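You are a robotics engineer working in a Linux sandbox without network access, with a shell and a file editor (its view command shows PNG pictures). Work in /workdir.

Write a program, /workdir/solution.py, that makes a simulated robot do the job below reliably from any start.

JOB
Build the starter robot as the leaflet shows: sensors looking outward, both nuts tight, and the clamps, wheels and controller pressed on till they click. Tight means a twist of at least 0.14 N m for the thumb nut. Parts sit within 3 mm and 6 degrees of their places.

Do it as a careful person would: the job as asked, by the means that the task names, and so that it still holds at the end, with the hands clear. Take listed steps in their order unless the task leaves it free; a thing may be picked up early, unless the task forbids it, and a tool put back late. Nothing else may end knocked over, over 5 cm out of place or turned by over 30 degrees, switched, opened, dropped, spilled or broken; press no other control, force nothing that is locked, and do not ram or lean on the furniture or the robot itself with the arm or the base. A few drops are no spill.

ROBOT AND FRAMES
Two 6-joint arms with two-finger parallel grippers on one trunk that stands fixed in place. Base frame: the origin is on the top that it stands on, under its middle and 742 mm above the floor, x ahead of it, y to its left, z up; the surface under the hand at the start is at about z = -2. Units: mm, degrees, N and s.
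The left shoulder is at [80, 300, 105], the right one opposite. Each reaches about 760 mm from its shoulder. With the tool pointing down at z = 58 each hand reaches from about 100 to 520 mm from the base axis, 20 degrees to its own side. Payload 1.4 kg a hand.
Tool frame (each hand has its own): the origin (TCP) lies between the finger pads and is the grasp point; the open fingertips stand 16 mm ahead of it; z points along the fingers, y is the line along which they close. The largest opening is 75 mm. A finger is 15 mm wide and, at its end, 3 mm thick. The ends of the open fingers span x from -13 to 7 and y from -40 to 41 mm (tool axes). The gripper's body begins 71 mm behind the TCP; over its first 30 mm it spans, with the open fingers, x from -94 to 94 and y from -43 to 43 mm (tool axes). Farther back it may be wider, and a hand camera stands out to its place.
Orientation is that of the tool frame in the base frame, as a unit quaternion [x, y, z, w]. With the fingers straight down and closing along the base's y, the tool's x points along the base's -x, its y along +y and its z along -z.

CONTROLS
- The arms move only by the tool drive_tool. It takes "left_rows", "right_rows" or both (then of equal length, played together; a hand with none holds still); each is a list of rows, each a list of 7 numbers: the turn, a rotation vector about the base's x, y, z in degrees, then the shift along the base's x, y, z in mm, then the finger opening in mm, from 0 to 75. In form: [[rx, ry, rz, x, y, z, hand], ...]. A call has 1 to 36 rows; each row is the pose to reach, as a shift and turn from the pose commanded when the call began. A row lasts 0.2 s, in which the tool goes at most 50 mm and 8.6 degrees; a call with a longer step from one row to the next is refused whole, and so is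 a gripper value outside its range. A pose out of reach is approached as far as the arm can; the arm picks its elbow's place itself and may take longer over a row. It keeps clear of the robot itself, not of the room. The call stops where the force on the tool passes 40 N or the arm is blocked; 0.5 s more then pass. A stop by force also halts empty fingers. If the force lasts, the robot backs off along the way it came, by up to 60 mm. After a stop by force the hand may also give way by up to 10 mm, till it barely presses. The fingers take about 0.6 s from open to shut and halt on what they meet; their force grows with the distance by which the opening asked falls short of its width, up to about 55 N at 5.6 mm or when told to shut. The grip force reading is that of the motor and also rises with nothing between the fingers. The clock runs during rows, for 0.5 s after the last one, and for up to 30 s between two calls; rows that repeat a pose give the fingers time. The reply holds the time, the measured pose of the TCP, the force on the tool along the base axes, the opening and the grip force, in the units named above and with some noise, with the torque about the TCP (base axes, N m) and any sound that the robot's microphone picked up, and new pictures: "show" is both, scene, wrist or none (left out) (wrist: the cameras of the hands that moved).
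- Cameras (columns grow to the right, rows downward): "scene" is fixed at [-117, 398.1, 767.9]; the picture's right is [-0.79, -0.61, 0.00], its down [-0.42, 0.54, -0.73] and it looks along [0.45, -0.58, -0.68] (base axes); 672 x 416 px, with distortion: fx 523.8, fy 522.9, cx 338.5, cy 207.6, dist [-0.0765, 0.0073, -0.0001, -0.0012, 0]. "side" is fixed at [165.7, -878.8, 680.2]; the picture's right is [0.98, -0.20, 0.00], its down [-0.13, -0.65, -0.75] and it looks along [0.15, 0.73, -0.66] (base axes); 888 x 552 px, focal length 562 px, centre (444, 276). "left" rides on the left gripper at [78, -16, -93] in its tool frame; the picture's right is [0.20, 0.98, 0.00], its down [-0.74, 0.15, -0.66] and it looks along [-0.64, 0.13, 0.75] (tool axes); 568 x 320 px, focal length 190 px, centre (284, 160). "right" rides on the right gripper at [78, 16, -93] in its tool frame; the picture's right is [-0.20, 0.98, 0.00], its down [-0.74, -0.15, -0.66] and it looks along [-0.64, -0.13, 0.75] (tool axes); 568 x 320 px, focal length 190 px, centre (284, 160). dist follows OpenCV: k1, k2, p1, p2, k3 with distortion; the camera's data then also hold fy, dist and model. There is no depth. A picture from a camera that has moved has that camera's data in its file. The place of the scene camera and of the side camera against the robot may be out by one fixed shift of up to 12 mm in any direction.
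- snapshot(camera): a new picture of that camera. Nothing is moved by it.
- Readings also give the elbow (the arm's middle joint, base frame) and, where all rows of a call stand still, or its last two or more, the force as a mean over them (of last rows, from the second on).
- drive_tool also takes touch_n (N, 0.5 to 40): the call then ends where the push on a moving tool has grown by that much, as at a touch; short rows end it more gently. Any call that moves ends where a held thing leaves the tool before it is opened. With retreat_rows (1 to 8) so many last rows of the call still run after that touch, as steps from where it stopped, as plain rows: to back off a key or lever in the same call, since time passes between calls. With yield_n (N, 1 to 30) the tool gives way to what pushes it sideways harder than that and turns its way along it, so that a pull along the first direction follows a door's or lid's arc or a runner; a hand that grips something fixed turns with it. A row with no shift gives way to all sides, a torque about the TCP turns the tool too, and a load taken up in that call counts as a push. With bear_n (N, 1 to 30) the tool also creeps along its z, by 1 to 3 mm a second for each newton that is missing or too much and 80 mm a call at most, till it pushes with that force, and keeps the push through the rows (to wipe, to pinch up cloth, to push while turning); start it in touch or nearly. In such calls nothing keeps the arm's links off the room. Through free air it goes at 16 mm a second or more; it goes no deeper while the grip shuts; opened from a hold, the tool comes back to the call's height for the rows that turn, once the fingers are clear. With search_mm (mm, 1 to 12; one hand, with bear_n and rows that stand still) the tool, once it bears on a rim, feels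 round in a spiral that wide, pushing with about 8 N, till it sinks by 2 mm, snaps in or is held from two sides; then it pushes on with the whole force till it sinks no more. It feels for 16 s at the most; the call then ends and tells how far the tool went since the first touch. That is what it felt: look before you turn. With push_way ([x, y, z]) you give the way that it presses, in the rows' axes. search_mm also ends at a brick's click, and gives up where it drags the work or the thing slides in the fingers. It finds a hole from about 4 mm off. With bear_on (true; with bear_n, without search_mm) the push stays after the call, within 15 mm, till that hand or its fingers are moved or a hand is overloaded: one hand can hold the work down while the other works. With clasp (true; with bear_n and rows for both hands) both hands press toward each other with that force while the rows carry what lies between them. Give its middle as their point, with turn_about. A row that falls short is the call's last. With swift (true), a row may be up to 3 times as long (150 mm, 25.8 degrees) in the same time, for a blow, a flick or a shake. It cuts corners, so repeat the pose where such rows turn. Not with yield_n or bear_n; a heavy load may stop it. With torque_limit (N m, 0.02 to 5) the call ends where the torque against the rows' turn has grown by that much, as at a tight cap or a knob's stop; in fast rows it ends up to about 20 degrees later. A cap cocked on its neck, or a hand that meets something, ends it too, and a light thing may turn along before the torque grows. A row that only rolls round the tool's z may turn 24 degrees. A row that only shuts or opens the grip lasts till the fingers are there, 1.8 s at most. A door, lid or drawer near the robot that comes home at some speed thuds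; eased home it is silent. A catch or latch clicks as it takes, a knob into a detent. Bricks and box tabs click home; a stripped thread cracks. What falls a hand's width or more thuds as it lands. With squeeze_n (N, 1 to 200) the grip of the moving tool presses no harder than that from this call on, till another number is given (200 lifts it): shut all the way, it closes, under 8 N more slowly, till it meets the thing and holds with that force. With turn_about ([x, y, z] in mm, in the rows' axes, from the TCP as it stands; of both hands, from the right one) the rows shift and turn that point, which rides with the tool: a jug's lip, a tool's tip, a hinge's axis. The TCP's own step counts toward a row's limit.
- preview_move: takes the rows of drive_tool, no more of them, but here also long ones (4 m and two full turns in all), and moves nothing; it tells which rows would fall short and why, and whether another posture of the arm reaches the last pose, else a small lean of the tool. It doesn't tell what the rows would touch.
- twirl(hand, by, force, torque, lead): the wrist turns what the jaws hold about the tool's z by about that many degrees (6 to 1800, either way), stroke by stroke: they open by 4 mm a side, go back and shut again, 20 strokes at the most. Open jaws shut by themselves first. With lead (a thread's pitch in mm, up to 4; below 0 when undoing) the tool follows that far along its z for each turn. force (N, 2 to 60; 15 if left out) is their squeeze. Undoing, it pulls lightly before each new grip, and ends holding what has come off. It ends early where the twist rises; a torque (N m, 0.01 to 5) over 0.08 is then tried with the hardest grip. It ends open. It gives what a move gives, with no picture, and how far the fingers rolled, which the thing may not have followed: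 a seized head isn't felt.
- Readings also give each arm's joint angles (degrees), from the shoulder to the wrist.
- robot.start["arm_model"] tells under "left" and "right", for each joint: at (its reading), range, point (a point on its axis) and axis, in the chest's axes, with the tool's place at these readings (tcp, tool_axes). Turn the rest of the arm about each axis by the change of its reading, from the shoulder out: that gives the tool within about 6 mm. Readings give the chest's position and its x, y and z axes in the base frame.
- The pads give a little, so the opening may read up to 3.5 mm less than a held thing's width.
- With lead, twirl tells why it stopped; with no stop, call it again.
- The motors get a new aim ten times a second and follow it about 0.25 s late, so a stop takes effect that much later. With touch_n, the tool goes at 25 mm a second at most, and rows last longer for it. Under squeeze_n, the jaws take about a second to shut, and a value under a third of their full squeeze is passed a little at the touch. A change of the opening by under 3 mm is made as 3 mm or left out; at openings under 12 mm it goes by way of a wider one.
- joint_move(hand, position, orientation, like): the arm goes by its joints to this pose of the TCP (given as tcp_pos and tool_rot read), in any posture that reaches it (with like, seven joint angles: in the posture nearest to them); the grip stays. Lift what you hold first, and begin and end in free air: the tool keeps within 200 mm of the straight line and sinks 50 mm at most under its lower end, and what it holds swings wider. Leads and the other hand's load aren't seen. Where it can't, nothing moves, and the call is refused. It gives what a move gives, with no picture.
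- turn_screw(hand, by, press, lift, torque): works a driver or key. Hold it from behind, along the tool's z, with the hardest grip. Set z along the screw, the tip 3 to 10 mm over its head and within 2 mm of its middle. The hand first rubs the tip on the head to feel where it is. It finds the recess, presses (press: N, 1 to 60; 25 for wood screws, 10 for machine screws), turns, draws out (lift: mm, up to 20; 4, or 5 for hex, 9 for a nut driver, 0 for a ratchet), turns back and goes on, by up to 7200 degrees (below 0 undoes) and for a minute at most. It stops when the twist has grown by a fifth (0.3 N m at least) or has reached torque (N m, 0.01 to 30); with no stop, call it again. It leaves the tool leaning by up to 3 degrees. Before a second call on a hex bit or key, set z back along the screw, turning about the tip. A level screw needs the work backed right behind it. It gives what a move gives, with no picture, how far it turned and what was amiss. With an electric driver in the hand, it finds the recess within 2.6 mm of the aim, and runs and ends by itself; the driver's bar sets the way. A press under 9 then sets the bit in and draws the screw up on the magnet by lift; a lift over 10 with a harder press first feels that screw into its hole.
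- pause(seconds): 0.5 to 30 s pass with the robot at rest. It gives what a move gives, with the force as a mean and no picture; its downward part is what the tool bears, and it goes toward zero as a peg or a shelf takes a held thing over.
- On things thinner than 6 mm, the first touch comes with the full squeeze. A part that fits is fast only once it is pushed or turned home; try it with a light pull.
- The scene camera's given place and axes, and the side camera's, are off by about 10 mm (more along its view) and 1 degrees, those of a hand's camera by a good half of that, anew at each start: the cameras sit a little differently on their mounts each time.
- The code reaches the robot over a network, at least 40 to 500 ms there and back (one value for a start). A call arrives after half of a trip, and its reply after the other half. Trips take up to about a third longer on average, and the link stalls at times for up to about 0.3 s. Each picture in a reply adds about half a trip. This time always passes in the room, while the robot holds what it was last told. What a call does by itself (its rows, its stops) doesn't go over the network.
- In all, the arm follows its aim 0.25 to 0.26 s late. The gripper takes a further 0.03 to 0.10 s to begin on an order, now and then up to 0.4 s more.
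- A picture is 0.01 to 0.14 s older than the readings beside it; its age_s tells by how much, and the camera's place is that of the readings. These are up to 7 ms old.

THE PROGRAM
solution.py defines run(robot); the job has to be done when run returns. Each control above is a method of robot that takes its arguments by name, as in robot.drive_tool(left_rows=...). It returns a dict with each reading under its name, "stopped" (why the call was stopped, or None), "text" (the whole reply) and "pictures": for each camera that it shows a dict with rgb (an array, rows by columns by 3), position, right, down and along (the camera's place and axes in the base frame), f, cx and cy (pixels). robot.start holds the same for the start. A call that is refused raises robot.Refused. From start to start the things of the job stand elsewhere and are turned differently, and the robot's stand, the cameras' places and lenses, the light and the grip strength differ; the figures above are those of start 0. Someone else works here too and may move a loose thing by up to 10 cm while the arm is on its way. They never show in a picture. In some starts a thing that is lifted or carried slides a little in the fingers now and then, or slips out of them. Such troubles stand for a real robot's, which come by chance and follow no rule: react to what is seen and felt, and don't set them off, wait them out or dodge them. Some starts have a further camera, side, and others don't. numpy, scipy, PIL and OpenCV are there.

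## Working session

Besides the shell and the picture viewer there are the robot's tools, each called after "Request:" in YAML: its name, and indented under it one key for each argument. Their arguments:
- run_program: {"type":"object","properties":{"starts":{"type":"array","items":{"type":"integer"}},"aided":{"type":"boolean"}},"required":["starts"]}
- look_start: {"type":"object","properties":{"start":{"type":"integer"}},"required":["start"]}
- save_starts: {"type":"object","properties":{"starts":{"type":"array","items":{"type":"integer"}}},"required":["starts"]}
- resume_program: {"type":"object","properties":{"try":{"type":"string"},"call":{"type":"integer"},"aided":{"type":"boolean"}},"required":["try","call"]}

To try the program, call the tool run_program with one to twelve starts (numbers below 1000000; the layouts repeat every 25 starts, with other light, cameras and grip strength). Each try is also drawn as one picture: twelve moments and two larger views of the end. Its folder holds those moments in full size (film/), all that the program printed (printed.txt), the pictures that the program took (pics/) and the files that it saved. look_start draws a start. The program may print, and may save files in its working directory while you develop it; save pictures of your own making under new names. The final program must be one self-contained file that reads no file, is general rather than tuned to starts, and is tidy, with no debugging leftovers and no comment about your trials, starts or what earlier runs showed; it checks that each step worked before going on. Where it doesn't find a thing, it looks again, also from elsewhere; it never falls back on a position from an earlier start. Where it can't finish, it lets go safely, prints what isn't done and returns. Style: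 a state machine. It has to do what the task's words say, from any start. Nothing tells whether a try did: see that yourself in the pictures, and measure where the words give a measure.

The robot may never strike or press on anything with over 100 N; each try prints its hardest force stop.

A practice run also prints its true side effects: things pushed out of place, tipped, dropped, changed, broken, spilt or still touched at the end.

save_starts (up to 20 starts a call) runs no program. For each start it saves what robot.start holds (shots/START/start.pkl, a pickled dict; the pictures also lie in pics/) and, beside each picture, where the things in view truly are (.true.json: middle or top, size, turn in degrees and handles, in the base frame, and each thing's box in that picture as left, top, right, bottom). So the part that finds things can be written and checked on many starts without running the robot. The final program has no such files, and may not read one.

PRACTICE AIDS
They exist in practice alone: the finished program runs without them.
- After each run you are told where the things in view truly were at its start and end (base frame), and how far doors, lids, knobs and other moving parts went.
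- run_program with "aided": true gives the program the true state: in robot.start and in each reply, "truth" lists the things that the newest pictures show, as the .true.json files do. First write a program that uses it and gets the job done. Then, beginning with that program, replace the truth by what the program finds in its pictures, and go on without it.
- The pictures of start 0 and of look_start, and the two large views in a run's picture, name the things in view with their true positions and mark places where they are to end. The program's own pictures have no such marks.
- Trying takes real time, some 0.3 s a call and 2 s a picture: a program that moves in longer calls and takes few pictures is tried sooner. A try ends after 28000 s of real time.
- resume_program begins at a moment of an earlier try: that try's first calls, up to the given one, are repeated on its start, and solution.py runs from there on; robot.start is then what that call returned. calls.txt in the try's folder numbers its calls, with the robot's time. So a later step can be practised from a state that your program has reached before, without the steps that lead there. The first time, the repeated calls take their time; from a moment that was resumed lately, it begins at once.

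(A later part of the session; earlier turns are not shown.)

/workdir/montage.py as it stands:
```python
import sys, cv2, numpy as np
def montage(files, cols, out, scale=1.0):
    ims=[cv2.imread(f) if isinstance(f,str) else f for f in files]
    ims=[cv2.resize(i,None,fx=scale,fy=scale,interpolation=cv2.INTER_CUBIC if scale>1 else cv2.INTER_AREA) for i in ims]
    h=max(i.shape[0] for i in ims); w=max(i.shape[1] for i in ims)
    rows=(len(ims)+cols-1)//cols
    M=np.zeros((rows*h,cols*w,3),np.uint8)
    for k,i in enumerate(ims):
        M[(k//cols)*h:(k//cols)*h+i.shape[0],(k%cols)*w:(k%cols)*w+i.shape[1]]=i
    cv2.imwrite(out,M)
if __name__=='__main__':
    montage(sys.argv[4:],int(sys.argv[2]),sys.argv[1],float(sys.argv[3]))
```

View /tmp/m.png

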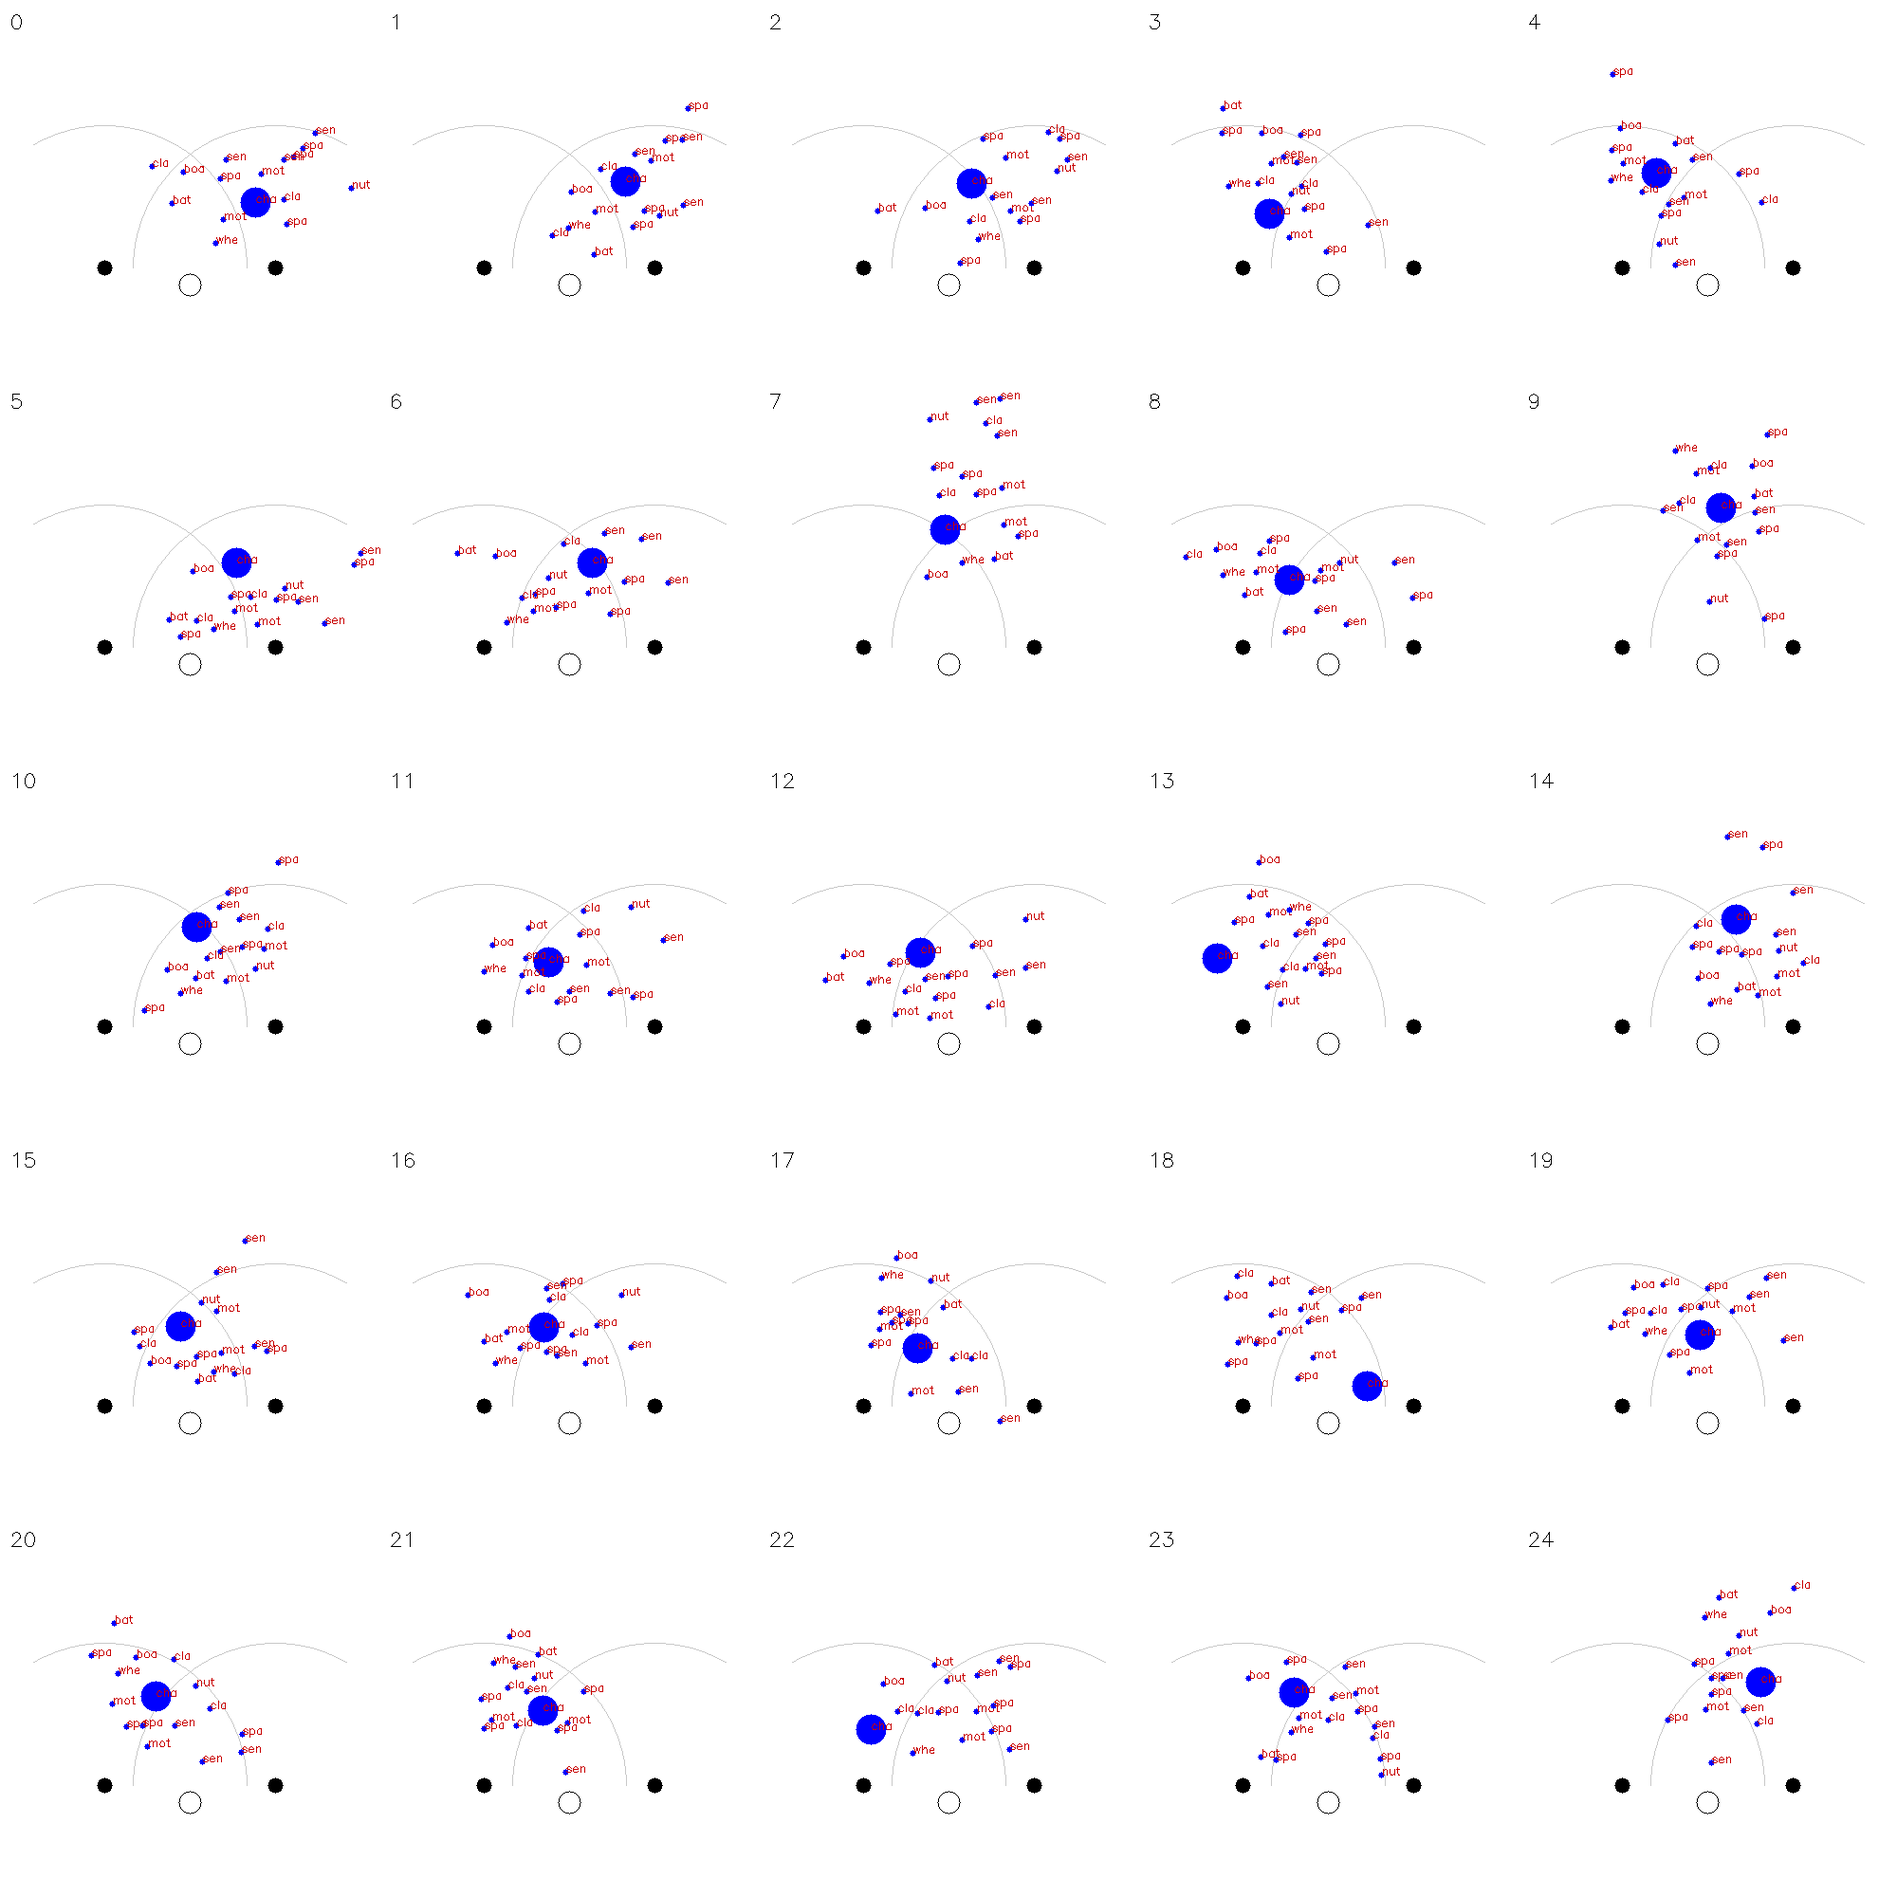

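Request:
save_starts:
  starts: [25,32,34,57]

```text
shots/25: start.pkl, pics/000_scene.true.json, pics/000_right.true.json, pics/000_left.true.json, pics/000_side.true.json
shots/32: start.pkl, pics/000_scene.true.json, pics/000_right.true.json, pics/000_left.true.json, pics/000_side.true.json
shots/34: start.pkl, pics/000_scene.true.json, pics/000_right.true.json, pics/000_left.true.json, pics/000_side.true.json
shots/57: start.pkl, pics/000_scene.true.json, pics/000_right.true.json, pics/000_left.true.json, pics/000_side.true.json
```

```bash
cd /workdir; python3 -c "
import json,pickle,numpy as np
for s in (0,25,7,32,57,9,34):
    T=json.load(open(f'shots/{s}/pics/000_scene.true.json'))['things']
    d=pickle.load(open(f'shots/{s}/start.pkl','rb'))
    print(s,[(t['centre'],t['yaw']) for t in T[:3]],list(d['pictures']),d['pictures']['scene']['position'],d['right_tcp_pos'])
from scipy.spatial.transform import Rotation as Rot
for s in (0,1,2,3,4,7,32):
  d=pickle.load(open(f'shots/{s}/start.pkl','rb'))
  for h in ('left','right'):
    m=d['arm_model'][h]; P=np.array(m['point']);A=np.array(m['axis']);t=np.array(m['tcp']);X=np.array(m['tool_axes'])
    p=d['pictures'][h]
    cam=(X@(p['position']-t-[0,0,105])).round(1),(X@p['right']).round(3),(X@p['along']).round(3)
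    for j in range(7):
        R=Rot.from_rotvec(-A[j]*m['at'][j],degrees=True)
        t=R.apply(t-P[j])+P[j];X=R.apply(X)
        if j<6:P[j+1:]=R.apply(P[j+1:]-P[j])+P[j];A[j+1:]=R.apply(A[j+1:])
    print(s,h,t.round(1),X.round(3).tolist(),*cam)
    if s==0: print(P.round(1).tolist(),A.round(3).tolist())
"
```

```text
0 [([287.0, -230.0, 23.0], -11.0), ([230.0, -117.0, 6.0], 81.0), ([390.0, -251.0, 6.0], 130.0)] ['scene', 'right', 'left', 'side'] [-117.   398.1  767.9] [399.3, -297.3, 126.2]
25 [([287.0, -230.0, 24.0], -11.0), ([230.0, -117.0, 8.0], 81.0), ([390.0, -251.0, 8.0], 130.0)] ['scene', 'right', 'left', 'side'] [-48.9 414.9 794.9] [399.4, -297.2, 126.3]
7 [([472.0, 11.0, 22.0], -87.0), ([488.0, -195.0, 5.0], 139.0), ([618.0, -187.0, 5.0], -163.0)] ['scene', 'right', 'left', 'side'] [1234.7 -592.7  660.5] [397.7, -297.2, 119.8]
32 [([404.0, 49.0, 16.0], -177.0), ([198.0, 32.0, -1.0], 49.0), ([206.0, -98.0, -1.0], 107.0)] ['scene', 'right', 'left', 'side'] [608.7 400.3 785.5] [397.4, -297.1, 120.0]
57 [([404.0, 49.0, 18.0], -177.0), ([198.0, 32.0, 2.0], 49.0), ([206.0, -98.0, 2.0], 107.0)] ['scene', 'right', 'left', 'side'] [688.9 399.6 725.3] [397.8, -297.0, 120.0]
9 [([549.0, -49.0, 24.0], -8.0), ([670.0, 39.0, 8.0], -18.0), ([436.0, 34.0, 8.0], -26.0)] ['scene', 'right', 'left', 'side'] [-213.5  398.9 1147.8] [387.4, -220.8, 120.5]
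34 [([311.0, 157.0, 17.0], 82.0), ([223.0, 278.0, 1.0], 72.0), ([228.0, 43.0, 1.0], 64.0)] ['scene', 'right', 'left', 'side'] [-195.5 -352.8  826.6] [397.6, -297.0, 120.8]
0 left [ 64.  133.8 583. ] [[1.0, 0.0, 0.0], [-0.0, -0.0, 1.0], [0.0, -1.0, -0.0]] [ 77.1 -15.5 -93. ] [ 0.203  0.979 -0.   ] [-0.641  0.133  0.756]
[[60.0, 300.0, -40.9], [80.0, 300.0, 0.0], [80.0, 300.0, 0.0], [80.0, 299.9, 264.1], [20.0, 300.0, 509.0], [-19.5, 300.0, 583.1], [20.0, 264.8, 583.1]] [[0.0, 0.0, -1.0], [-0.0, 1.0, 0.0], [0.0, 0.0, 0.0], [-0.0, 1.0, 0.0], [-0.0, 1.0, -0.0], [-1.0, -0.0, -0.0], [-0.0, 1.0, 0.0]]
0 right [  63.9 -133.8  583. ] [[1.0, 0.0, -0.0], [0.0, 0.0, -1.0], [-0.0, 1.0, 0.0]] [ 77.   16.2 -94.2] [-0.203  0.979  0.   ] [-0.641 -0.133  0.756]
[[60.0, -300.0, -40.9], [80.0, -300.0, 0.0], [80.0, -300.0, 0.0], [80.0, -300.0, 264.0], [20.0, -300.0, 508.9], [-19.5, -300.0, 583.0], [20.0, -264.8, 583.0]] [[0.0, 0.0, 1.0], [-0.0, 1.0, 0.0], [0.0, 0.0, 0.0], [-0.0, 1.0, -0.0], [-0.0, 1.0, -0.0], [1.0, 0.0, -0.0], [-0.0, 1.0, 0.0]]
1 left [ 64.  133.7 583.1] [[1.0, -0.0, -0.0], [0.0, -0.0, 1.0], [-0.0, -1.0, -0.0]] [ 77.  -15.3 -93. ] [ 0.205  0.979 -0.   ] [-0.643  0.135  0.754]
1 right [  64.1 -133.7  583. ] [[1.0, -0.0, 0.0], [0.0, 0.0, -1.0], [0.0, 1.0, 0.0]] [ 76.7  15.7 -94.2] [-0.201  0.98  -0.   ] [-0.643 -0.132  0.754]
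2 left [ 63.9 133.7 583. ] [[1.0, 0.0, 0.0], [-0.0, -0.0, 1.0], [0.0, -1.0, -0.0]] [ 77.1 -15.4 -93.1] [0.205 0.979 0.   ] [-0.643  0.134  0.754]
2 right [  64.  -133.7  583.1] [[1.0, 0.0, 0.0], [0.0, -0.0, -1.0], [-0.0, 1.0, -0.0]] [ 76.9  16.  -94.3] [-0.201  0.979 -0.   ] [-0.644 -0.132  0.754]
3 left [ 64.  133.7 583.1] [[1.0, 0.0, 0.0], [-0.0, 0.0, 1.0], [0.0, -1.0, 0.0]] [ 77.1 -15.6 -93.2] [ 0.203  0.979 -0.   ] [-0.643  0.133  0.754]
3 right [  64.  -133.7  583.1] [[1.0, -0.0, -0.0], [-0.0, 0.0, -1.0], [0.0, 1.0, 0.0]] [ 76.8  15.7 -94.4] [-0.203  0.979 -0.   ] [-0.643 -0.134  0.754]
4 left [ 63.9 133.7 583. ] [[1.0, 0.0, 0.0], [-0.0, 0.0, 1.0], [0.0, -1.0, 0.0]] [ 77.  -15.7 -93.1] [0.202 0.979 0.001] [-0.643  0.132  0.754]
4 right [  64.1 -133.7  583. ] [[1.0, -0.0, -0.0], [-0.0, -0.0, -1.0], [0.0, 1.0, 0.0]] [ 76.9  15.8 -94.2] [-0.203  0.979  0.001] [-0.643 -0.134  0.754]
7 left [ 64.  133.7 583. ] [[1.0, 0.0, 0.0], [-0.0, -0.0, 1.0], [0.0, -1.0, -0.0]] [ 77.1 -15.3 -93.2] [ 0.203  0.979 -0.001] [-0.642  0.133  0.755]
7 right [  64.  -133.7  583. ] [[1.0, 0.0, 0.0], [0.0, -0.0, -1.0], [-0.0, 1.0, -0.0]] [ 76.9  16.  -94.5] [-0.203  0.979 -0.001] [-0.642 -0.133  0.755]
32 left [ 63.9 133.7 583. ] [[1.0, 0.0, 0.0], [-0.0, 0.0, 1.0], [0.0, -1.0, 0.0]] [ 77.  -15.3 -93. ] [ 0.203  0.979 -0.001] [-0.642  0.134  0.755]
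32 right [  63.8 -133.7  583.1] [[1.0, 0.0, 0.0], [0.0, 0.0, -1.0], [-0.0, 1.0, -0.0]] [ 76.9  16.  -94.5] [-0.203  0.979 -0.001] [-0.642 -0.132  0.755]
```

Request:
save_starts:
  starts: [26,27,28,29,30,31,33,35,36,37,38,39,40,41,42,43,44,45,46,47]

```text
shots/26: start.pkl, pics/000_scene.true.json, pics/000_right.true.json, pics/000_left.true.json, pics/000_side.true.json
shots/27: start.pkl, pics/000_scene.true.json, pics/000_right.true.json, pics/000_left.true.json, pics/000_side.true.json
shots/28: start.pkl, pics/000_scene.true.json, pics/000_right.true.json, pics/000_left.true.json, pics/000_side.true.json
shots/29: start.pkl, pics/000_scene.true.json, pics/000_right.true.json, pics/000_left.true.json, pics/000_side.true.json
shots/30: start.pkl, pics/000_scene.true.json, pics/000_right.true.json, pics/000_left.true.json, pics/000_side.true.json
shots/31: start.pkl, pics/000_scene.true.json, pics/000_right.true.json, pics/000_left.true.json, pics/000_side.true.json
shots/33: start.pkl, pics/000_scene.true.json, pics/000_right.true.json, pics/000_left.true.json, pics/000_side.true.json
shots/35: start.pkl, pics/000_scene.true.json, pics/000_right.true.json, pics/000_left.true.json, pics/000_side.true.json
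shots/36: start.pkl, pics/000_scene.true.json, pics/000_right.true.json, pics/000_left.true.json, pics/000_side.true.json
shots/37: start.pkl, pics/000_scene.true.json, pics/000_right.true.json, pics/000_left.true.json, pics/000_side.true.json
shots/38: start.pkl, pics/000_scene.true.json, pics/000_right.true.json, pics/000_left.true.json, pics/000_side.true.json
shots/39: start.pkl, pics/000_scene.true.json, pics/000_right.true.json, pics/000_left.true.json, pics/000_side.true.json
shots/40: start.pkl, pics/000_scene.true.json, pics/000_right.true.json, pics/000_left.true.json, pics/000_side.true.json
shots/41: start.pkl, pics/000_scene.true.json, pics/000_right.true.json, pics/000_left.true.json, pics/000_side.true.json
shots/42: start.pkl, pics/000_scene.true.json, pics/000_right.true.json, pics/000_left.true.json, pics/000_side.true.json
shots/43: start.pkl, pics/000_scene.true.json, pics/000_right.true.json, pics/000_left.true.json, pics/000_side.true.json
shots/44: start.pkl, pics/000_scene.true.json, pics/000_right.true.json, pics/000_left.true.json, pics/000_side.true.json
shots/45: start.pkl, pics/000_scene.true.json, pics/000_right.true.json, pics/000_left.true.json, pics/000_side.true.json
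shots/46: start.pkl, pics/000_scene.true.json, pics/000_right.true.json, pics/000_left.true.json, pics/000_side.true.json
shots/47: start.pkl, pics/000_scene.true.json, pics/000_right.true.json, pics/000_left.true.json, pics/000_side.true.json
```

Request:
save_starts:
  starts: [48,49,82,1007,1009,500024,500014,500004]

```text
shots/48: start.pkl, pics/000_scene.true.json, pics/000_right.true.json, pics/000_left.true.json, pics/000_side.true.json
shots/49: start.pkl, pics/000_scene.true.json, pics/000_right.true.json, pics/000_left.true.json, pics/000_side.true.json
shots/82: start.pkl, pics/000_scene.true.json, pics/000_right.true.json, pics/000_left.true.json, pics/000_side.true.json
shots/1007: start.pkl, pics/000_scene.true.json, pics/000_right.true.json, pics/000_left.true.json, pics/000_side.true.json
shots/1009: start.pkl, pics/000_scene.true.json, pics/000_right.true.json, pics/000_left.true.json, pics/000_side.true.json
shots/500024: start.pkl, pics/000_scene.true.json, pics/000_right.true.json, pics/000_left.true.json, pics/000_side.true.json
shots/500014: start.pkl, pics/000_scene.true.json, pics/000_right.true.json, pics/000_left.true.json, pics/000_side.true.json
shots/500004: start.pkl, pics/000_scene.true.json, pics/000_right.true.json, pics/000_left.true.json, pics/000_side.true.json
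```

```bash
cd /workdir; python3 -c "
import json,pickle,numpy as np,glob,os
for s in sorted(map(int,os.listdir('shots')),key=lambda s:(s%25,s)):
    T={}
    for f in glob.glob(f'shots/{s}/pics/*.true.json'):
        for t in json.load(open(f))['things']: T[(t['name'],tuple(t.get('centre',t.get('top'))))]=t
    d=pickle.load(open(f'shots/{s}/start.pkl','rb'))
    ch=[t for t in T.values() if 'chassis' in t['name']][0]
    rr=sorted((round(min(np.hypot(t['centre'][0]-60,t['centre'][1]-y) for y in (300,-300))),t['name'].split()[-1]) for t in T.values())
    print(s,'side' in d['pictures'],ch['centre'],ch['yaw'],rr[0],rr[-3:])
"
```

```text
0 True [287.0, -230.0, 23.0] -11.0 (157, 'spacer') [(430, 'spacer'), (434, 'board'), (494, 'sensor')]
25 True [287.0, -230.0, 24.0] -11.0 (157, 'spacer') [(430, 'spacer'), (434, 'board'), (494, 'sensor')]
1 True [362.0, -198.0, 16.0] 55.0 (161, 'spacer') [(448, 'spacer'), (459, 'sensor'), (572, 'spacer')]
26 True [362.0, -198.0, 23.0] 55.0 (161, 'spacer') [(448, 'spacer'), (459, 'sensor'), (572, 'spacer')]
2 True [354.0, -81.0, 24.0] 135.0 (169, 'spacer') [(462, 'spacer'), (477, 'clamp'), (485, 'spacer')]
27 True [354.0, -81.0, 16.0] 135.0 (169, 'spacer') [(462, 'spacer'), (477, 'clamp'), (485, 'spacer')]
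3 True [250.0, 204.0, 18.0] -133.0 (196, 'motor') [(478, 'spacer'), (508, 'spacer'), (563, 'battery')]
28 True [250.0, 204.0, 23.0] -133.0 (196, 'motor') [(478, 'spacer'), (508, 'spacer'), (563, 'battery')]
4 True [391.0, 179.0, 20.0] -47.0 (157, 'nut') [(475, 'battery'), (488, 'board'), (681, 'spacer')]
29 True [391.0, 179.0, 19.0] -47.0 (157, 'nut') [(475, 'battery'), (488, 'board'), (681, 'spacer')]
500004 True [391.0, 179.0, 21.0] -47.0 (157, 'nut') [(475, 'battery'), (488, 'board'), (681, 'spacer')]
5 True [355.0, -165.0, 15.0] -107.0 (99, 'motor') [(391, 'board'), (402, 'spacer'), (447, 'sensor')]
30 True [355.0, -165.0, 16.0] -107.0 (99, 'motor') [(391, 'board'), (402, 'spacer'), (447, 'sensor')]
6 True [356.0, -81.0, 23.0] -176.0 (118, 'wheel') [(381, 'sensor'), (433, 'sensor'), (459, 'clamp')]
31 True [356.0, -81.0, 22.0] -176.0 (118, 'wheel') [(381, 'sensor'), (433, 'sensor'), (459, 'clamp')]
7 True [472.0, 11.0, 22.0] -87.0 (333, 'board') [(832, 'nut'), (880, 'sensor'), (883, 'sensor')]
32 True [404.0, 49.0, 16.0] -177.0 (162, 'sensor') [(416, 'board'), (426, 'chassis'), (430, 'clamp')]
57 True [404.0, 49.0, 18.0] -177.0 (162, 'sensor') [(416, 'board'), (426, 'chassis'), (430, 'clamp')]
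82 True [472.0, 11.0, 21.0] -87.0 (333, 'board') [(832, 'nut'), (880, 'sensor'), (883, 'sensor')]
1007 True [472.0, 11.0, 22.0] -87.0 (333, 'board') [(832, 'nut'), (880, 'sensor'), (883, 'sensor')]
8 True [294.0, 136.0, 20.0] -70.0 (159, 'spacer') [(384, 'motor'), (385, 'spacer'), (392, 'nut')]
33 True [294.0, 136.0, 16.0] -70.0 (159, 'spacer') [(384, 'motor'), (385, 'spacer'), (392, 'nut')]
9 True [549.0, -49.0, 24.0] -8.0 (137, 'spacer') [(692, 'clamp'), (715, 'wheel'), (751, 'spacer')]
34 True [311.0, 157.0, 17.0] 82.0 (109, 'wheel') [(410, 'spacer'), (427, 'spacer'), (444, 'spacer')]
1009 True [311.0, 157.0, 17.0] 82.0 (109, 'wheel') [(410, 'spacer'), (427, 'spacer'), (444, 'spacer')]
10 True [410.0, -25.0, 16.0] 165.0 (154, 'spacer') [(463, 'sensor'), (498, 'spacer'), (576, 'spacer')]
35 True [410.0, -25.0, 23.0] 165.0 (154, 'spacer') [(463, 'sensor'), (498, 'spacer'), (576, 'spacer')]
11 True [286.0, 73.0, 16.0] -83.0 (127, 'spacer') [(416, 'spacer'), (427, 'nut'), (475, 'clamp')]
36 True [277.0, 173.0, 23.0] -83.0 (127, 'clamp') [(394, 'spacer'), (449, 'nut'), (468, 'clamp')]
12 True [318.0, 98.0, 17.0] 170.0 (123, 'motor') [(346, 'spacer'), (355, 'spacer'), (375, 'nut')]
37 True [416.0, -103.0, 20.0] -145.0 (178, 'motor') [(510, 'spacer'), (590, 'sensor'), (700, 'nut')]
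13 True [297.0, 388.0, 24.0] 126.0 (155, 'nut') [(442, 'wheel'), (455, 'battery'), (578, 'board')]
38 True [297.0, 388.0, 24.0] 126.0 (155, 'nut') [(442, 'wheel'), (455, 'battery'), (578, 'board')]
14 True [435.0, -100.0, 23.0] 160.0 (164, 'motor') [(470, 'sensor'), (637, 'spacer'), (703, 'sensor')]
39 True [306.0, 6.0, 17.0] 70.0 (137, 'motor') [(389, 'board'), (445, 'spacer'), (471, 'clamp')]
500014 True [306.0, 6.0, 15.0] 70.0 (137, 'motor') [(389, 'board'), (445, 'spacer'), (471, 'clamp')]
15 True [338.0, 32.0, 16.0] -118.0 (181, 'clamp') [(445, 'nut'), (511, 'sensor'), (588, 'sensor')]
40 True [338.0, 32.0, 16.0] -118.0 (181, 'clamp') [(445, 'nut'), (511, 'sensor'), (588, 'sensor')]
16 True [336.0, 90.0, 16.0] -85.0 (155, 'wheel') [(439, 'clamp'), (468, 'sensor'), (509, 'spacer')]
41 True [287.0, 38.0, 15.0] -85.0 (137, 'wheel') [(432, 'clamp'), (455, 'sensor'), (467, 'spacer')]
17 True [262.0, 109.0, 19.0] 130.0 (130, 'sensor') [(454, 'wheel'), (498, 'nut'), (530, 'board')]
42 True [262.0, 109.0, 18.0] 130.0 (130, 'sensor') [(454, 'wheel'), (498, 'nut'), (530, 'board')]
18 True [128.0, -138.0, 19.0] -126.0 (153, 'spacer') [(439, 'battery'), (455, 'clamp'), (466, 'sensor')]
43 True [128.0, -138.0, 17.0] -126.0 (153, 'spacer') [(439, 'battery'), (455, 'clamp'), (466, 'sensor')]
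19 True [309.0, 26.0, 17.0] 1.0 (230, 'sensor') [(448, 'clamp'), (458, 'sensor'), (508, 'spacer')]
44 True [309.0, 26.0, 16.0] 1.0 (230, 'sensor') [(448, 'clamp'), (458, 'sensor'), (508, 'spacer')]
20 True [371.0, 119.0, 18.0] -165.0 (165, 'sensor') [(463, 'board'), (504, 'clamp'), (571, 'battery')]
45 True [371.0, 119.0, 17.0] -165.0 (165, 'sensor') [(463, 'board'), (504, 'clamp'), (571, 'battery')]
21 True [322.0, 91.0, 23.0] -133.0 (197, 'spacer') [(431, 'wheel'), (498, 'battery'), (529, 'board')]
46 True [322.0, 91.0, 23.0] -133.0 (197, 'spacer') [(431, 'wheel'), (498, 'battery'), (529, 'board')]
22 True [255.0, 271.0, 17.0] 90.0 (150, 'sensor') [(453, 'sensor'), (469, 'nut'), (490, 'battery')]
47 True [255.0, 271.0, 15.0] 90.0 (150, 'sensor') [(453, 'sensor'), (469, 'nut'), (490, 'battery')]
23 True [385.0, 118.0, 19.0] 13.0 (117, 'battery') [(416, 'sensor'), (458, 'spacer'), (479, 'sensor')]
48 True [446.0, 160.0, 22.0] -32.0 (155, 'nut') [(422, 'sensor'), (518, 'spacer'), (539, 'board')]
24 True [421.0, -188.0, 17.0] -3.0 (248, 'clamp') [(656, 'wheel'), (692, 'clamp'), (706, 'battery')]
49 True [421.0, -188.0, 15.0] -3.0 (248, 'clamp') [(656, 'wheel'), (692, 'clamp'), (706, 'battery')]
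500024 True [421.0, -188.0, 16.0] -3.0 (248, 'clamp') [(656, 'wheel'), (692, 'clamp'), (706, 'battery')]
```

Request:
run_program:
  starts: [0,8,12]
  aided: true

```text
start 0: the program ran to its end; ended at 271 s after 140 calls; force stops 0; side effects: none; picture: runs/008_start0/film.png
truly, at the start (base frame, mm): robot chassis middle [287.0, -230.0, 23.0], turned -11.0 degrees; square motor middle [230.0, -117.0, 6.0], turned 81.0 degrees; square motor middle [390.0, -251.0, 6.0], turned 130.0 degrees; spacer middle [449.0, -366.0, 10.0], turned -177.0 degrees; spacer middle [372.0, -108.0, 10.0], turned 66.0 degrees; spacer middle [478.0, -399.0, 10.0], turned -19.0 degrees; spacer middle [212.0, -340.0, 10.0], turned -122.0 degrees; deck board middle [394.0, 23.0, 15.0], turned -83.0 degrees; yellow battery middle [284.0, 63.0, 6.0], turned -71.0 degrees; wall sensor middle [439.0, -129.0, 12.0], turned 120.0 degrees; wall sensor middle [439.0, -333.0, 12.0], turned -169.0 degrees; wall sensor middle [533.0, -442.0, 12.0], turned 174.0 degrees; motor clamp middle [414.0, 132.0, 5.0], turned 76.0 degrees; drive wheel middle [144.0, -90.0, 22.0], turned -120.0 degrees; thumb nut middle [339.0, -567.0, 6.0], turned -89.0 degrees; motor clamp middle [298.0, -332.0, 5.0], turned 75.0 degrees
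truly, at the end (base frame, mm): robot chassis middle [311.0, -218.0, 23.0], turned 8.0 degrees; square motor middle [230.0, -117.0, 6.0], turned 81.0 degrees; square motor middle [401.0, -195.0, 6.0], turned 152.0 degrees; spacer middle [451.0, -366.0, 10.0], turned -178.0 degrees; spacer middle [372.0, -108.0, 10.0], turned 66.0 degrees; spacer middle [478.0, -399.0, 10.0], turned -19.0 degrees; spacer middle [212.0, -340.0, 10.0], turned -122.0 degrees; deck board middle [394.0, 23.0, 15.0], turned -83.0 degrees; yellow battery middle [284.0, 63.0, 6.0], turned -71.0 degrees; wall sensor middle [439.0, -129.0, 12.0], turned 120.0 degrees; wall sensor middle [439.0, -333.0, 12.0], turned -169.0 degrees; wall sensor middle [533.0, -442.0, 12.0], turned 174.0 degrees; motor clamp middle [414.0, 132.0, 5.0], turned 76.0 degrees; drive wheel middle [144.0, -90.0, 22.0], turned -120.0 degrees; thumb nut middle [339.0, -567.0, 6.0], turned -89.0 degrees; motor clamp middle [298.0, -332.0, 5.0], turned 6.0 degrees
(row 18: joint 6 at its end (1 is at the shoulder); short by 4.0 mm and 7.0 degrees)']
thumb nut STOP None ['right hand out of reach, approached as far as the arm can: row 2 (row 2: joint 6 at its end (1 is at the shoulder); short by 6.0 mm and 3.0 degrees)']
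thumb nut STOP None ['right hand out of reach, approached as far as the arm can: row 4 (row 4: joint 4 at its end (1 is at the shoulder); short by 2.0 mm and 8.0 degrees)']
thumb nut STOP None ['right hand out of reach, approached as far as the arm can: row 4 (row 4: joint 4 at its end (1 is at the shoulder); short by 2.0 mm and 3.0 degrees)']
thumb nut STOP None ['right hand out of reach, approached as far as the arm can: row 1 (row 1: joint 4 at its end (1 is at the shoulder); short by 8.0 mm and 6.0 degrees)']
thumb nut STOP None ['right hand out of reach, approached as far as the arm can: row 1 (row 1: joint 4 at its end (1 is at the shoulder); short by 3.0 mm and 7.0 degrees)']
thumb nut STOP None ['right hand out of reach, approached as far as the arm can: row 1 (row 1: joint 4 at its end (1 is at the shoulder); short by 5.0 mm and 3.0 degrees)']
 STOP None ['right hand out of reach, approached as far as the arm can: row 1 (row 1: joint 4 at its end (1 is at the shoulder); short by 14.0 mm and 4.0 degrees)']
 STOP None ['right hand out of reach, approached as far as the arm can: row 2 (row 2: joint 6 at its end (1 is at the shoulder); short by 9.0 mm and 3.0 degrees)']
controller STOP None ['right hand out of reach, approached as far as the arm can: row 1 (row 1: joint 6 at its end (1 is at the shoulder); short by 10.0 mm and 7.0 degrees)']
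controller STOP None ['right hand out of reach, approached as far as the arm can: row 3 (row 3: joint 4 at its end (1 is at the shoulder); short by 11.0 mm and 7.0 degrees)']
controller STOP None ['right hand out of reach, approached as far as the arm can: row 1 (row 1: joint 4 at its end (1 is at the shoulder); short by 1.0 mm and 7.0 degrees)']
controller STOP None ['right hand out of reach, approached as far as the arm can: row 2 (row 2: joint 4 at its end (1 is at the shoulder); short by 2.0 mm and 7.0 degrees)']
controller STOP None ['right hand out of reach, approached as far as the arm can: row 4 (row 4: joint 4 at its end (1 is at the shoulder); short by 5.0 mm and 8.0 degrees)']
controller STOP None ['right hand out of reach, approached as far as the arm can: row 1 (row 1: joint 4 at its end (1 is at the shoulder); short by 8.0 mm and 6.0 degrees)']

start 8: the program ran to its end; ended at 309 s after 129 calls; force stops 0; side effects: none; picture: runs/008_start8/film.png
truly, at the start (base frame, mm): robot chassis middle [294.0, 136.0, 20.0], turned -70.0 degrees; square motor middle [323.0, 251.0, 3.0], turned 122.0 degrees; square motor middle [327.0, 24.0, 3.0], turned 90.0 degrees; spacer middle [433.0, 205.0, 7.0], turned 178.0 degrees; spacer middle [292.0, 44.0, 7.0], turned -46.0 degrees; spacer middle [112.0, 150.0, 7.0], turned 34.0 degrees; spacer middle [231.0, -297.0, 7.0], turned -31.0 degrees; deck board middle [403.0, 392.0, 12.0], turned -81.0 degrees; yellow battery middle [243.0, 293.0, 3.0], turned 134.0 degrees; wall sensor middle [140.0, -64.0, 9.0], turned -148.0 degrees; wall sensor middle [185.0, 40.0, 9.0], turned -169.0 degrees; wall sensor middle [354.0, -236.0, 9.0], turned 10.0 degrees; motor clamp middle [374.0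, 497.0, 2.0], turned -141.0 degrees; drive wheel middle [313.0, 367.0, 19.0], turned -89.0 degrees; thumb nut middle [356.0, -43.0, 3.0], turned 20.0 degrees; motor clamp middle [387.0, 238.0, 2.0], turned -178.0 degrees
truly, at the end (base frame, mm): robot chassis middle [294.0, 136.0, 20.0], turned -70.0 degrees; square motor middle [323.0, 251.0, 3.0], turned 122.0 degrees; square motor middle [327.0, 24.0, 3.0], turned 90.0 degrees; spacer middle [433.0, 205.0, 7.0], turned 178.0 degrees; spacer middle [292.0, 44.0, 7.0], turned -46.0 degrees; spacer middle [112.0, 150.0, 7.0], turned 34.0 degrees; spacer middle [231.0, -297.0, 7.0], turned -31.0 degrees; deck board middle [403.0, 392.0, 12.0], turned -81.0 degrees; yellow battery middle [243.0, 293.0, 3.0], turned 134.0 degrees; wall sensor middle [140.0, -64.0, 9.0], turned -148.0 degrees; wall sensor middle [185.0, 40.0, 9.0], turned -169.0 degrees; wall sensor middle [354.0, -236.0, 9.0], turned 10.0 degrees; motor clamp middle [374.0, 497.0, 2.0], turned -141.0 degrees; drive wheel middle [313.0, 367.0, 19.0], turned -89.0 degrees; thumb nut middle [356.0, -43.0, 3.0], turned 20.0 degrees; motor clamp middle [387.0, 238.0, 2.0], turned -178.0 degrees
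[[-1.000e+00 -0.000e+00 -4.000e-03  3.804e+02]
 [ 0.000e+00  1.000e+00 -2.000e-03  2.986e+02]
 [ 4.000e-03 -2.000e-03 -1.000e+00  1.192e+02]
 [ 0.000e+00  0.000e+00  0.000e+00  1.000e+00]] 1.0
[[-1.000e+00  2.000e-03 -6.000e-03  3.805e+02]
 [ 2.000e-03  1.000e+00  4.000e-03 -2.988e+02]
 [ 6.000e-03  4.000e-03 -1.000e+00  1.190e+02]
 [ 0.000e+00  0.000e+00  0.000e+00  1.000e+00]] 2.1
clock: 2.1
left_tcp_pos: [380.3, 298.8, 119.1]
left_tool_rot: [0.0, 1.0, -0.001, -0.002]
left_force: [0.9, -0.4, 0.7]
left_torque: [0.02, -0.01, 0.02]
left_finger_gap: 75.0
left_gripper_force: 0.0
left_joint angles: [0.1, 20.7, 0.0, 81.4, 78.2, 89.9, 0.1]
left_elbow: [172.9, 300.2, 352.0]
right_tcp_pos: [380.5, -298.8, 119.0]
right_tool_rot: [0.001, 1.0, 0.002, -0.003]
right_force: [1.4, 0.1, 1.0]
right_torque: [-0.01, -0.01, 0.01]
right_finger_gap: 75.0
right_gripper_force: 0.1
right_joint angles: [0.1, 20.9, 0.0, 81.2, 78.4, 89.8, 0.2]
right_elbow: [174.1, -300.0, 352.0]
chest position: [0.0, -0.1, 104.8]
chest axes: [[1.0, 0.0, 0.0], [0.0, 1.0, 0.0], [0.0, 0.0, 1.0]]

start 12: the program ran to its end; ended at 330 s after 129 calls; force stops 0; side effects: none; picture: runs/008_start12/film.png
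truly, at the start (base frame, mm): robot chassis middle [318.0, 98.0, 17.0], turned 170.0 degrees; square motor middle [103.0, 185.0, 0.0], turned 75.0 degrees; square motor middle [87.0, 64.0, 0.0], turned 135.0 degrees; spacer middle [234.0, 1.0, 4.0], turned 143.0 degrees; spacer middle [277.0, 204.0, 4.0], turned 19.0 degrees; spacer middle [158.0, 46.0, 4.0], turned -34.0 degrees; spacer middle [343.0, -85.0, 4.0], turned -18.0 degrees; deck board middle [305.0, 367.0, 9.0], turned -79.0 degrees; yellow battery middle [221.0, 432.0, 0.0], turned 43.0 degrees; wall sensor middle [224.0, 82.0, 6.0], turned -173.0 degrees; wall sensor middle [266.0, -273.0, 6.0], turned 101.0 degrees; wall sensor middle [239.0, -165.0, 6.0], turned 157.0 degrees; motor clamp middle [181.0, 152.0, -1.0], turned -155.0 degrees; drive wheel middle [213.0, 280.0, 16.0], turned -111.0 degrees; thumb nut middle [434.0, -273.0, 0.0], turned -7.0 degrees; motor clamp middle [127.0, -141.0, -1.0], turned 150.0 degrees
truly, at the end (base frame, mm): robot chassis middle [318.0, 98.0, 17.0], turned 170.0 degrees; square motor middle [103.0, 185.0, 0.0], turned 75.0 degrees; square motor middle [87.0, 64.0, 0.0], turned 135.0 degrees; spacer middle [234.0, 1.0, 4.0], turned 143.0 degrees; spacer middle [277.0, 204.0, 4.0], turned 19.0 degrees; spacer middle [158.0, 46.0, 4.0], turned -34.0 degrees; spacer middle [343.0, -85.0, 4.0], turned -18.0 degrees; deck board middle [305.0, 367.0, 9.0], turned -79.0 degrees; yellow battery middle [221.0, 432.0, 0.0], turned 43.0 degrees; wall sensor middle [224.0, 82.0, 6.0], turned -173.0 degrees; wall sensor middle [266.0, -273.0, 6.0], turned 101.0 degrees; wall sensor middle [239.0, -165.0, 6.0], turned 157.0 degrees; motor clamp middle [181.0, 152.0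, -1.0], turned -155.0 degrees; drive wheel middle [213.0, 280.0, 16.0], turned -111.0 degrees; thumb nut middle [434.0, -273.0, 0.0], turned -7.0 degrees; motor clamp middle [127.0, -141.0, -1.0], turned 150.0 degrees
[[-1.000e+00 -0.000e+00 -6.000e-03  3.802e+02]
 [ 0.000e+00  1.000e+00 -4.000e-03  2.996e+02]
 [ 6.000e-03 -4.000e-03 -1.000e+00  1.197e+02]
 [ 0.000e+00  0.000e+00  0.000e+00  1.000e+00]] 1.1
[[-1.000e+00 -4.000e-03 -4.000e-03  3.809e+02]
 [-4.000e-03  1.000e+00 -0.000e+00 -2.997e+02]
 [ 4.000e-03  0.000e+00 -1.000e+00  1.193e+02]
 [ 0.000e+00  0.000e+00  0.000e+00  1.000e+00]] 2.3
clock: 2.3
left_tcp_pos: [380.1, 299.5, 119.7]
left_tool_rot: [0.0, 1.0, -0.002, -0.003]
left_force: [0.9, 0.3, -0.2]
left_torque: [0.01, 0.01, -0.02]
left_finger_gap: 75.0
left_gripper_force: 0.1
left_joint angles: [0.0, 20.8, 0.0, 81.3, 78.4, 89.8, 0.0]
left_elbow: [174.2, 300.1, 351.9]
right_tcp_pos: [380.9, -299.7, 119.3]
right_tool_rot: [-0.002, 1.0, 0.0, -0.002]
right_force: [2.1, 0.1, 0.7]
right_torque: [0.01, 0.0, -0.01]
right_finger_gap: 75.0
right_gripper_force: 0.0
right_joint angles: [0.0, 20.8, 0.0, 81.2, 78.2, 90.0, -0.1]
right_elbow: [174.0, -299.8, 351.9]
chest position: [-0.0, 0.0, 105.1]
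chest axes: [[1.0, 0.0, 0.0], [0.0, 1.0, 0.0], [0.0, 0.0, 1.0]]
spacer STOP None ["left hand out of reach, approached as far as the arm can: row 3 (row 3: the arm would meet the robot's body; short by 14.0 mm and 7.0 degrees)"]
 STOP None ["left hand out of reach, approached as far as the arm can: row 3 (row 3: the arm would meet the robot's body; short by 7.0 mm and 4.0 degrees)"]
square motor STOP None ["left hand out of reach, approached as far as the arm can: row 1 (row 1: the arm would meet the robot's body; short by 13.0 mm and 7.0 degrees)"]
square motor STOP None ['left hand out of reach, approached as far as the arm can: row 5 (row 5: joint 4 at its end (1 is at the shoulder); short by 3.0 mm and 2.0 degrees)']
square motor STOP None ["left hand out of reach, approached as far as the arm can: row 5 (row 5: the arm would meet the robot's body; short by 6.0 mm and 5.0 degrees)"]
square motor STOP None ["left hand out of reach, approached as far as the arm can: row 3 (row 3: the arm would meet the robot's body; short by 7.0 mm and 5.0 degrees)"]
yellow battery STOP None ['left hand out of reach, approached as far as the arm can: row 5 (row 5: joint 6 at its end (1 is at the shoulder); short by 9.0 mm and 6.0 degrees)']
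```

```bash
cd /workdir; ls runs; du -sh runs/*
```

```text
002_start1
004_start0
008_start0
008_start12
008_start8
1.5M	runs/002_start1
8.2M	runs/004_start0
59M	runs/008_start0
62M	runs/008_start12
56M	runs/008_start8
```

```bash
cd /workdir; cat > tl.py <<'E'
import sys,glob,pickle,os
for f in sorted(glob.glob('/workdir/src/*.py')): exec(compile(open(f).read(),f,'exec'))
from montage import montage
np.set_printoptions(precision=2,suppress=True,linewidth=200)
def load(run):
    L=pickle.load(open(f'/workdir/runs/{run}/log.pkl','rb'))
    for d in L:
        for p in d['pictures'].values(): p['rgb']=cv2.imdecode(p['rgb'],1)
    return L
def campose(p):
    T=np.eye(4);T[:3,0]=p['right'];T[:3,1]=p['down'];T[:3,2]=p['along'];T[:3,3]=p['position']
    u,_,v=np.linalg.svd(T[:3,:3]);T[:3,:3]=u@v
    return T
def proj(p,X):
    c=carry(inv(campose(p)),X);return c[...,:2]/c[...,2:]*p['f']+[p['cx'],p['cy']]
def crop(im,c,r,s,g=1.0):
    M=np.array([[s,0,(r-c[0])*s],[0,s,(r-c[1])*s]],float)
    o=cv2.warpAffine(im,M,(int(2*r*s),int(2*r*s)),flags=cv2.INTER_CUBIC)
    return (255*(o[...,::-1]/255.)**g).astype(np.uint8)
E
python3 -c "
from tl import *
ims=[]
for run in ('008_start8','008_start12'):
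  L=load(run)
  for i,d in enumerate(L):
    if d['tag']=='robot chassis':
        for p in d['pictures'].values():
            c=proj(p,np.array(L[0]['truth'][0]['centre'])-[0,0,10]); ims.append(crop(p['rgb'],c,90,3.5,.6)[::-1,::-1])
montage([ims[i] for i in (0,3,4,8,14,17)],3,'/tmp/m.png')
"
```

```text
(no output)
```

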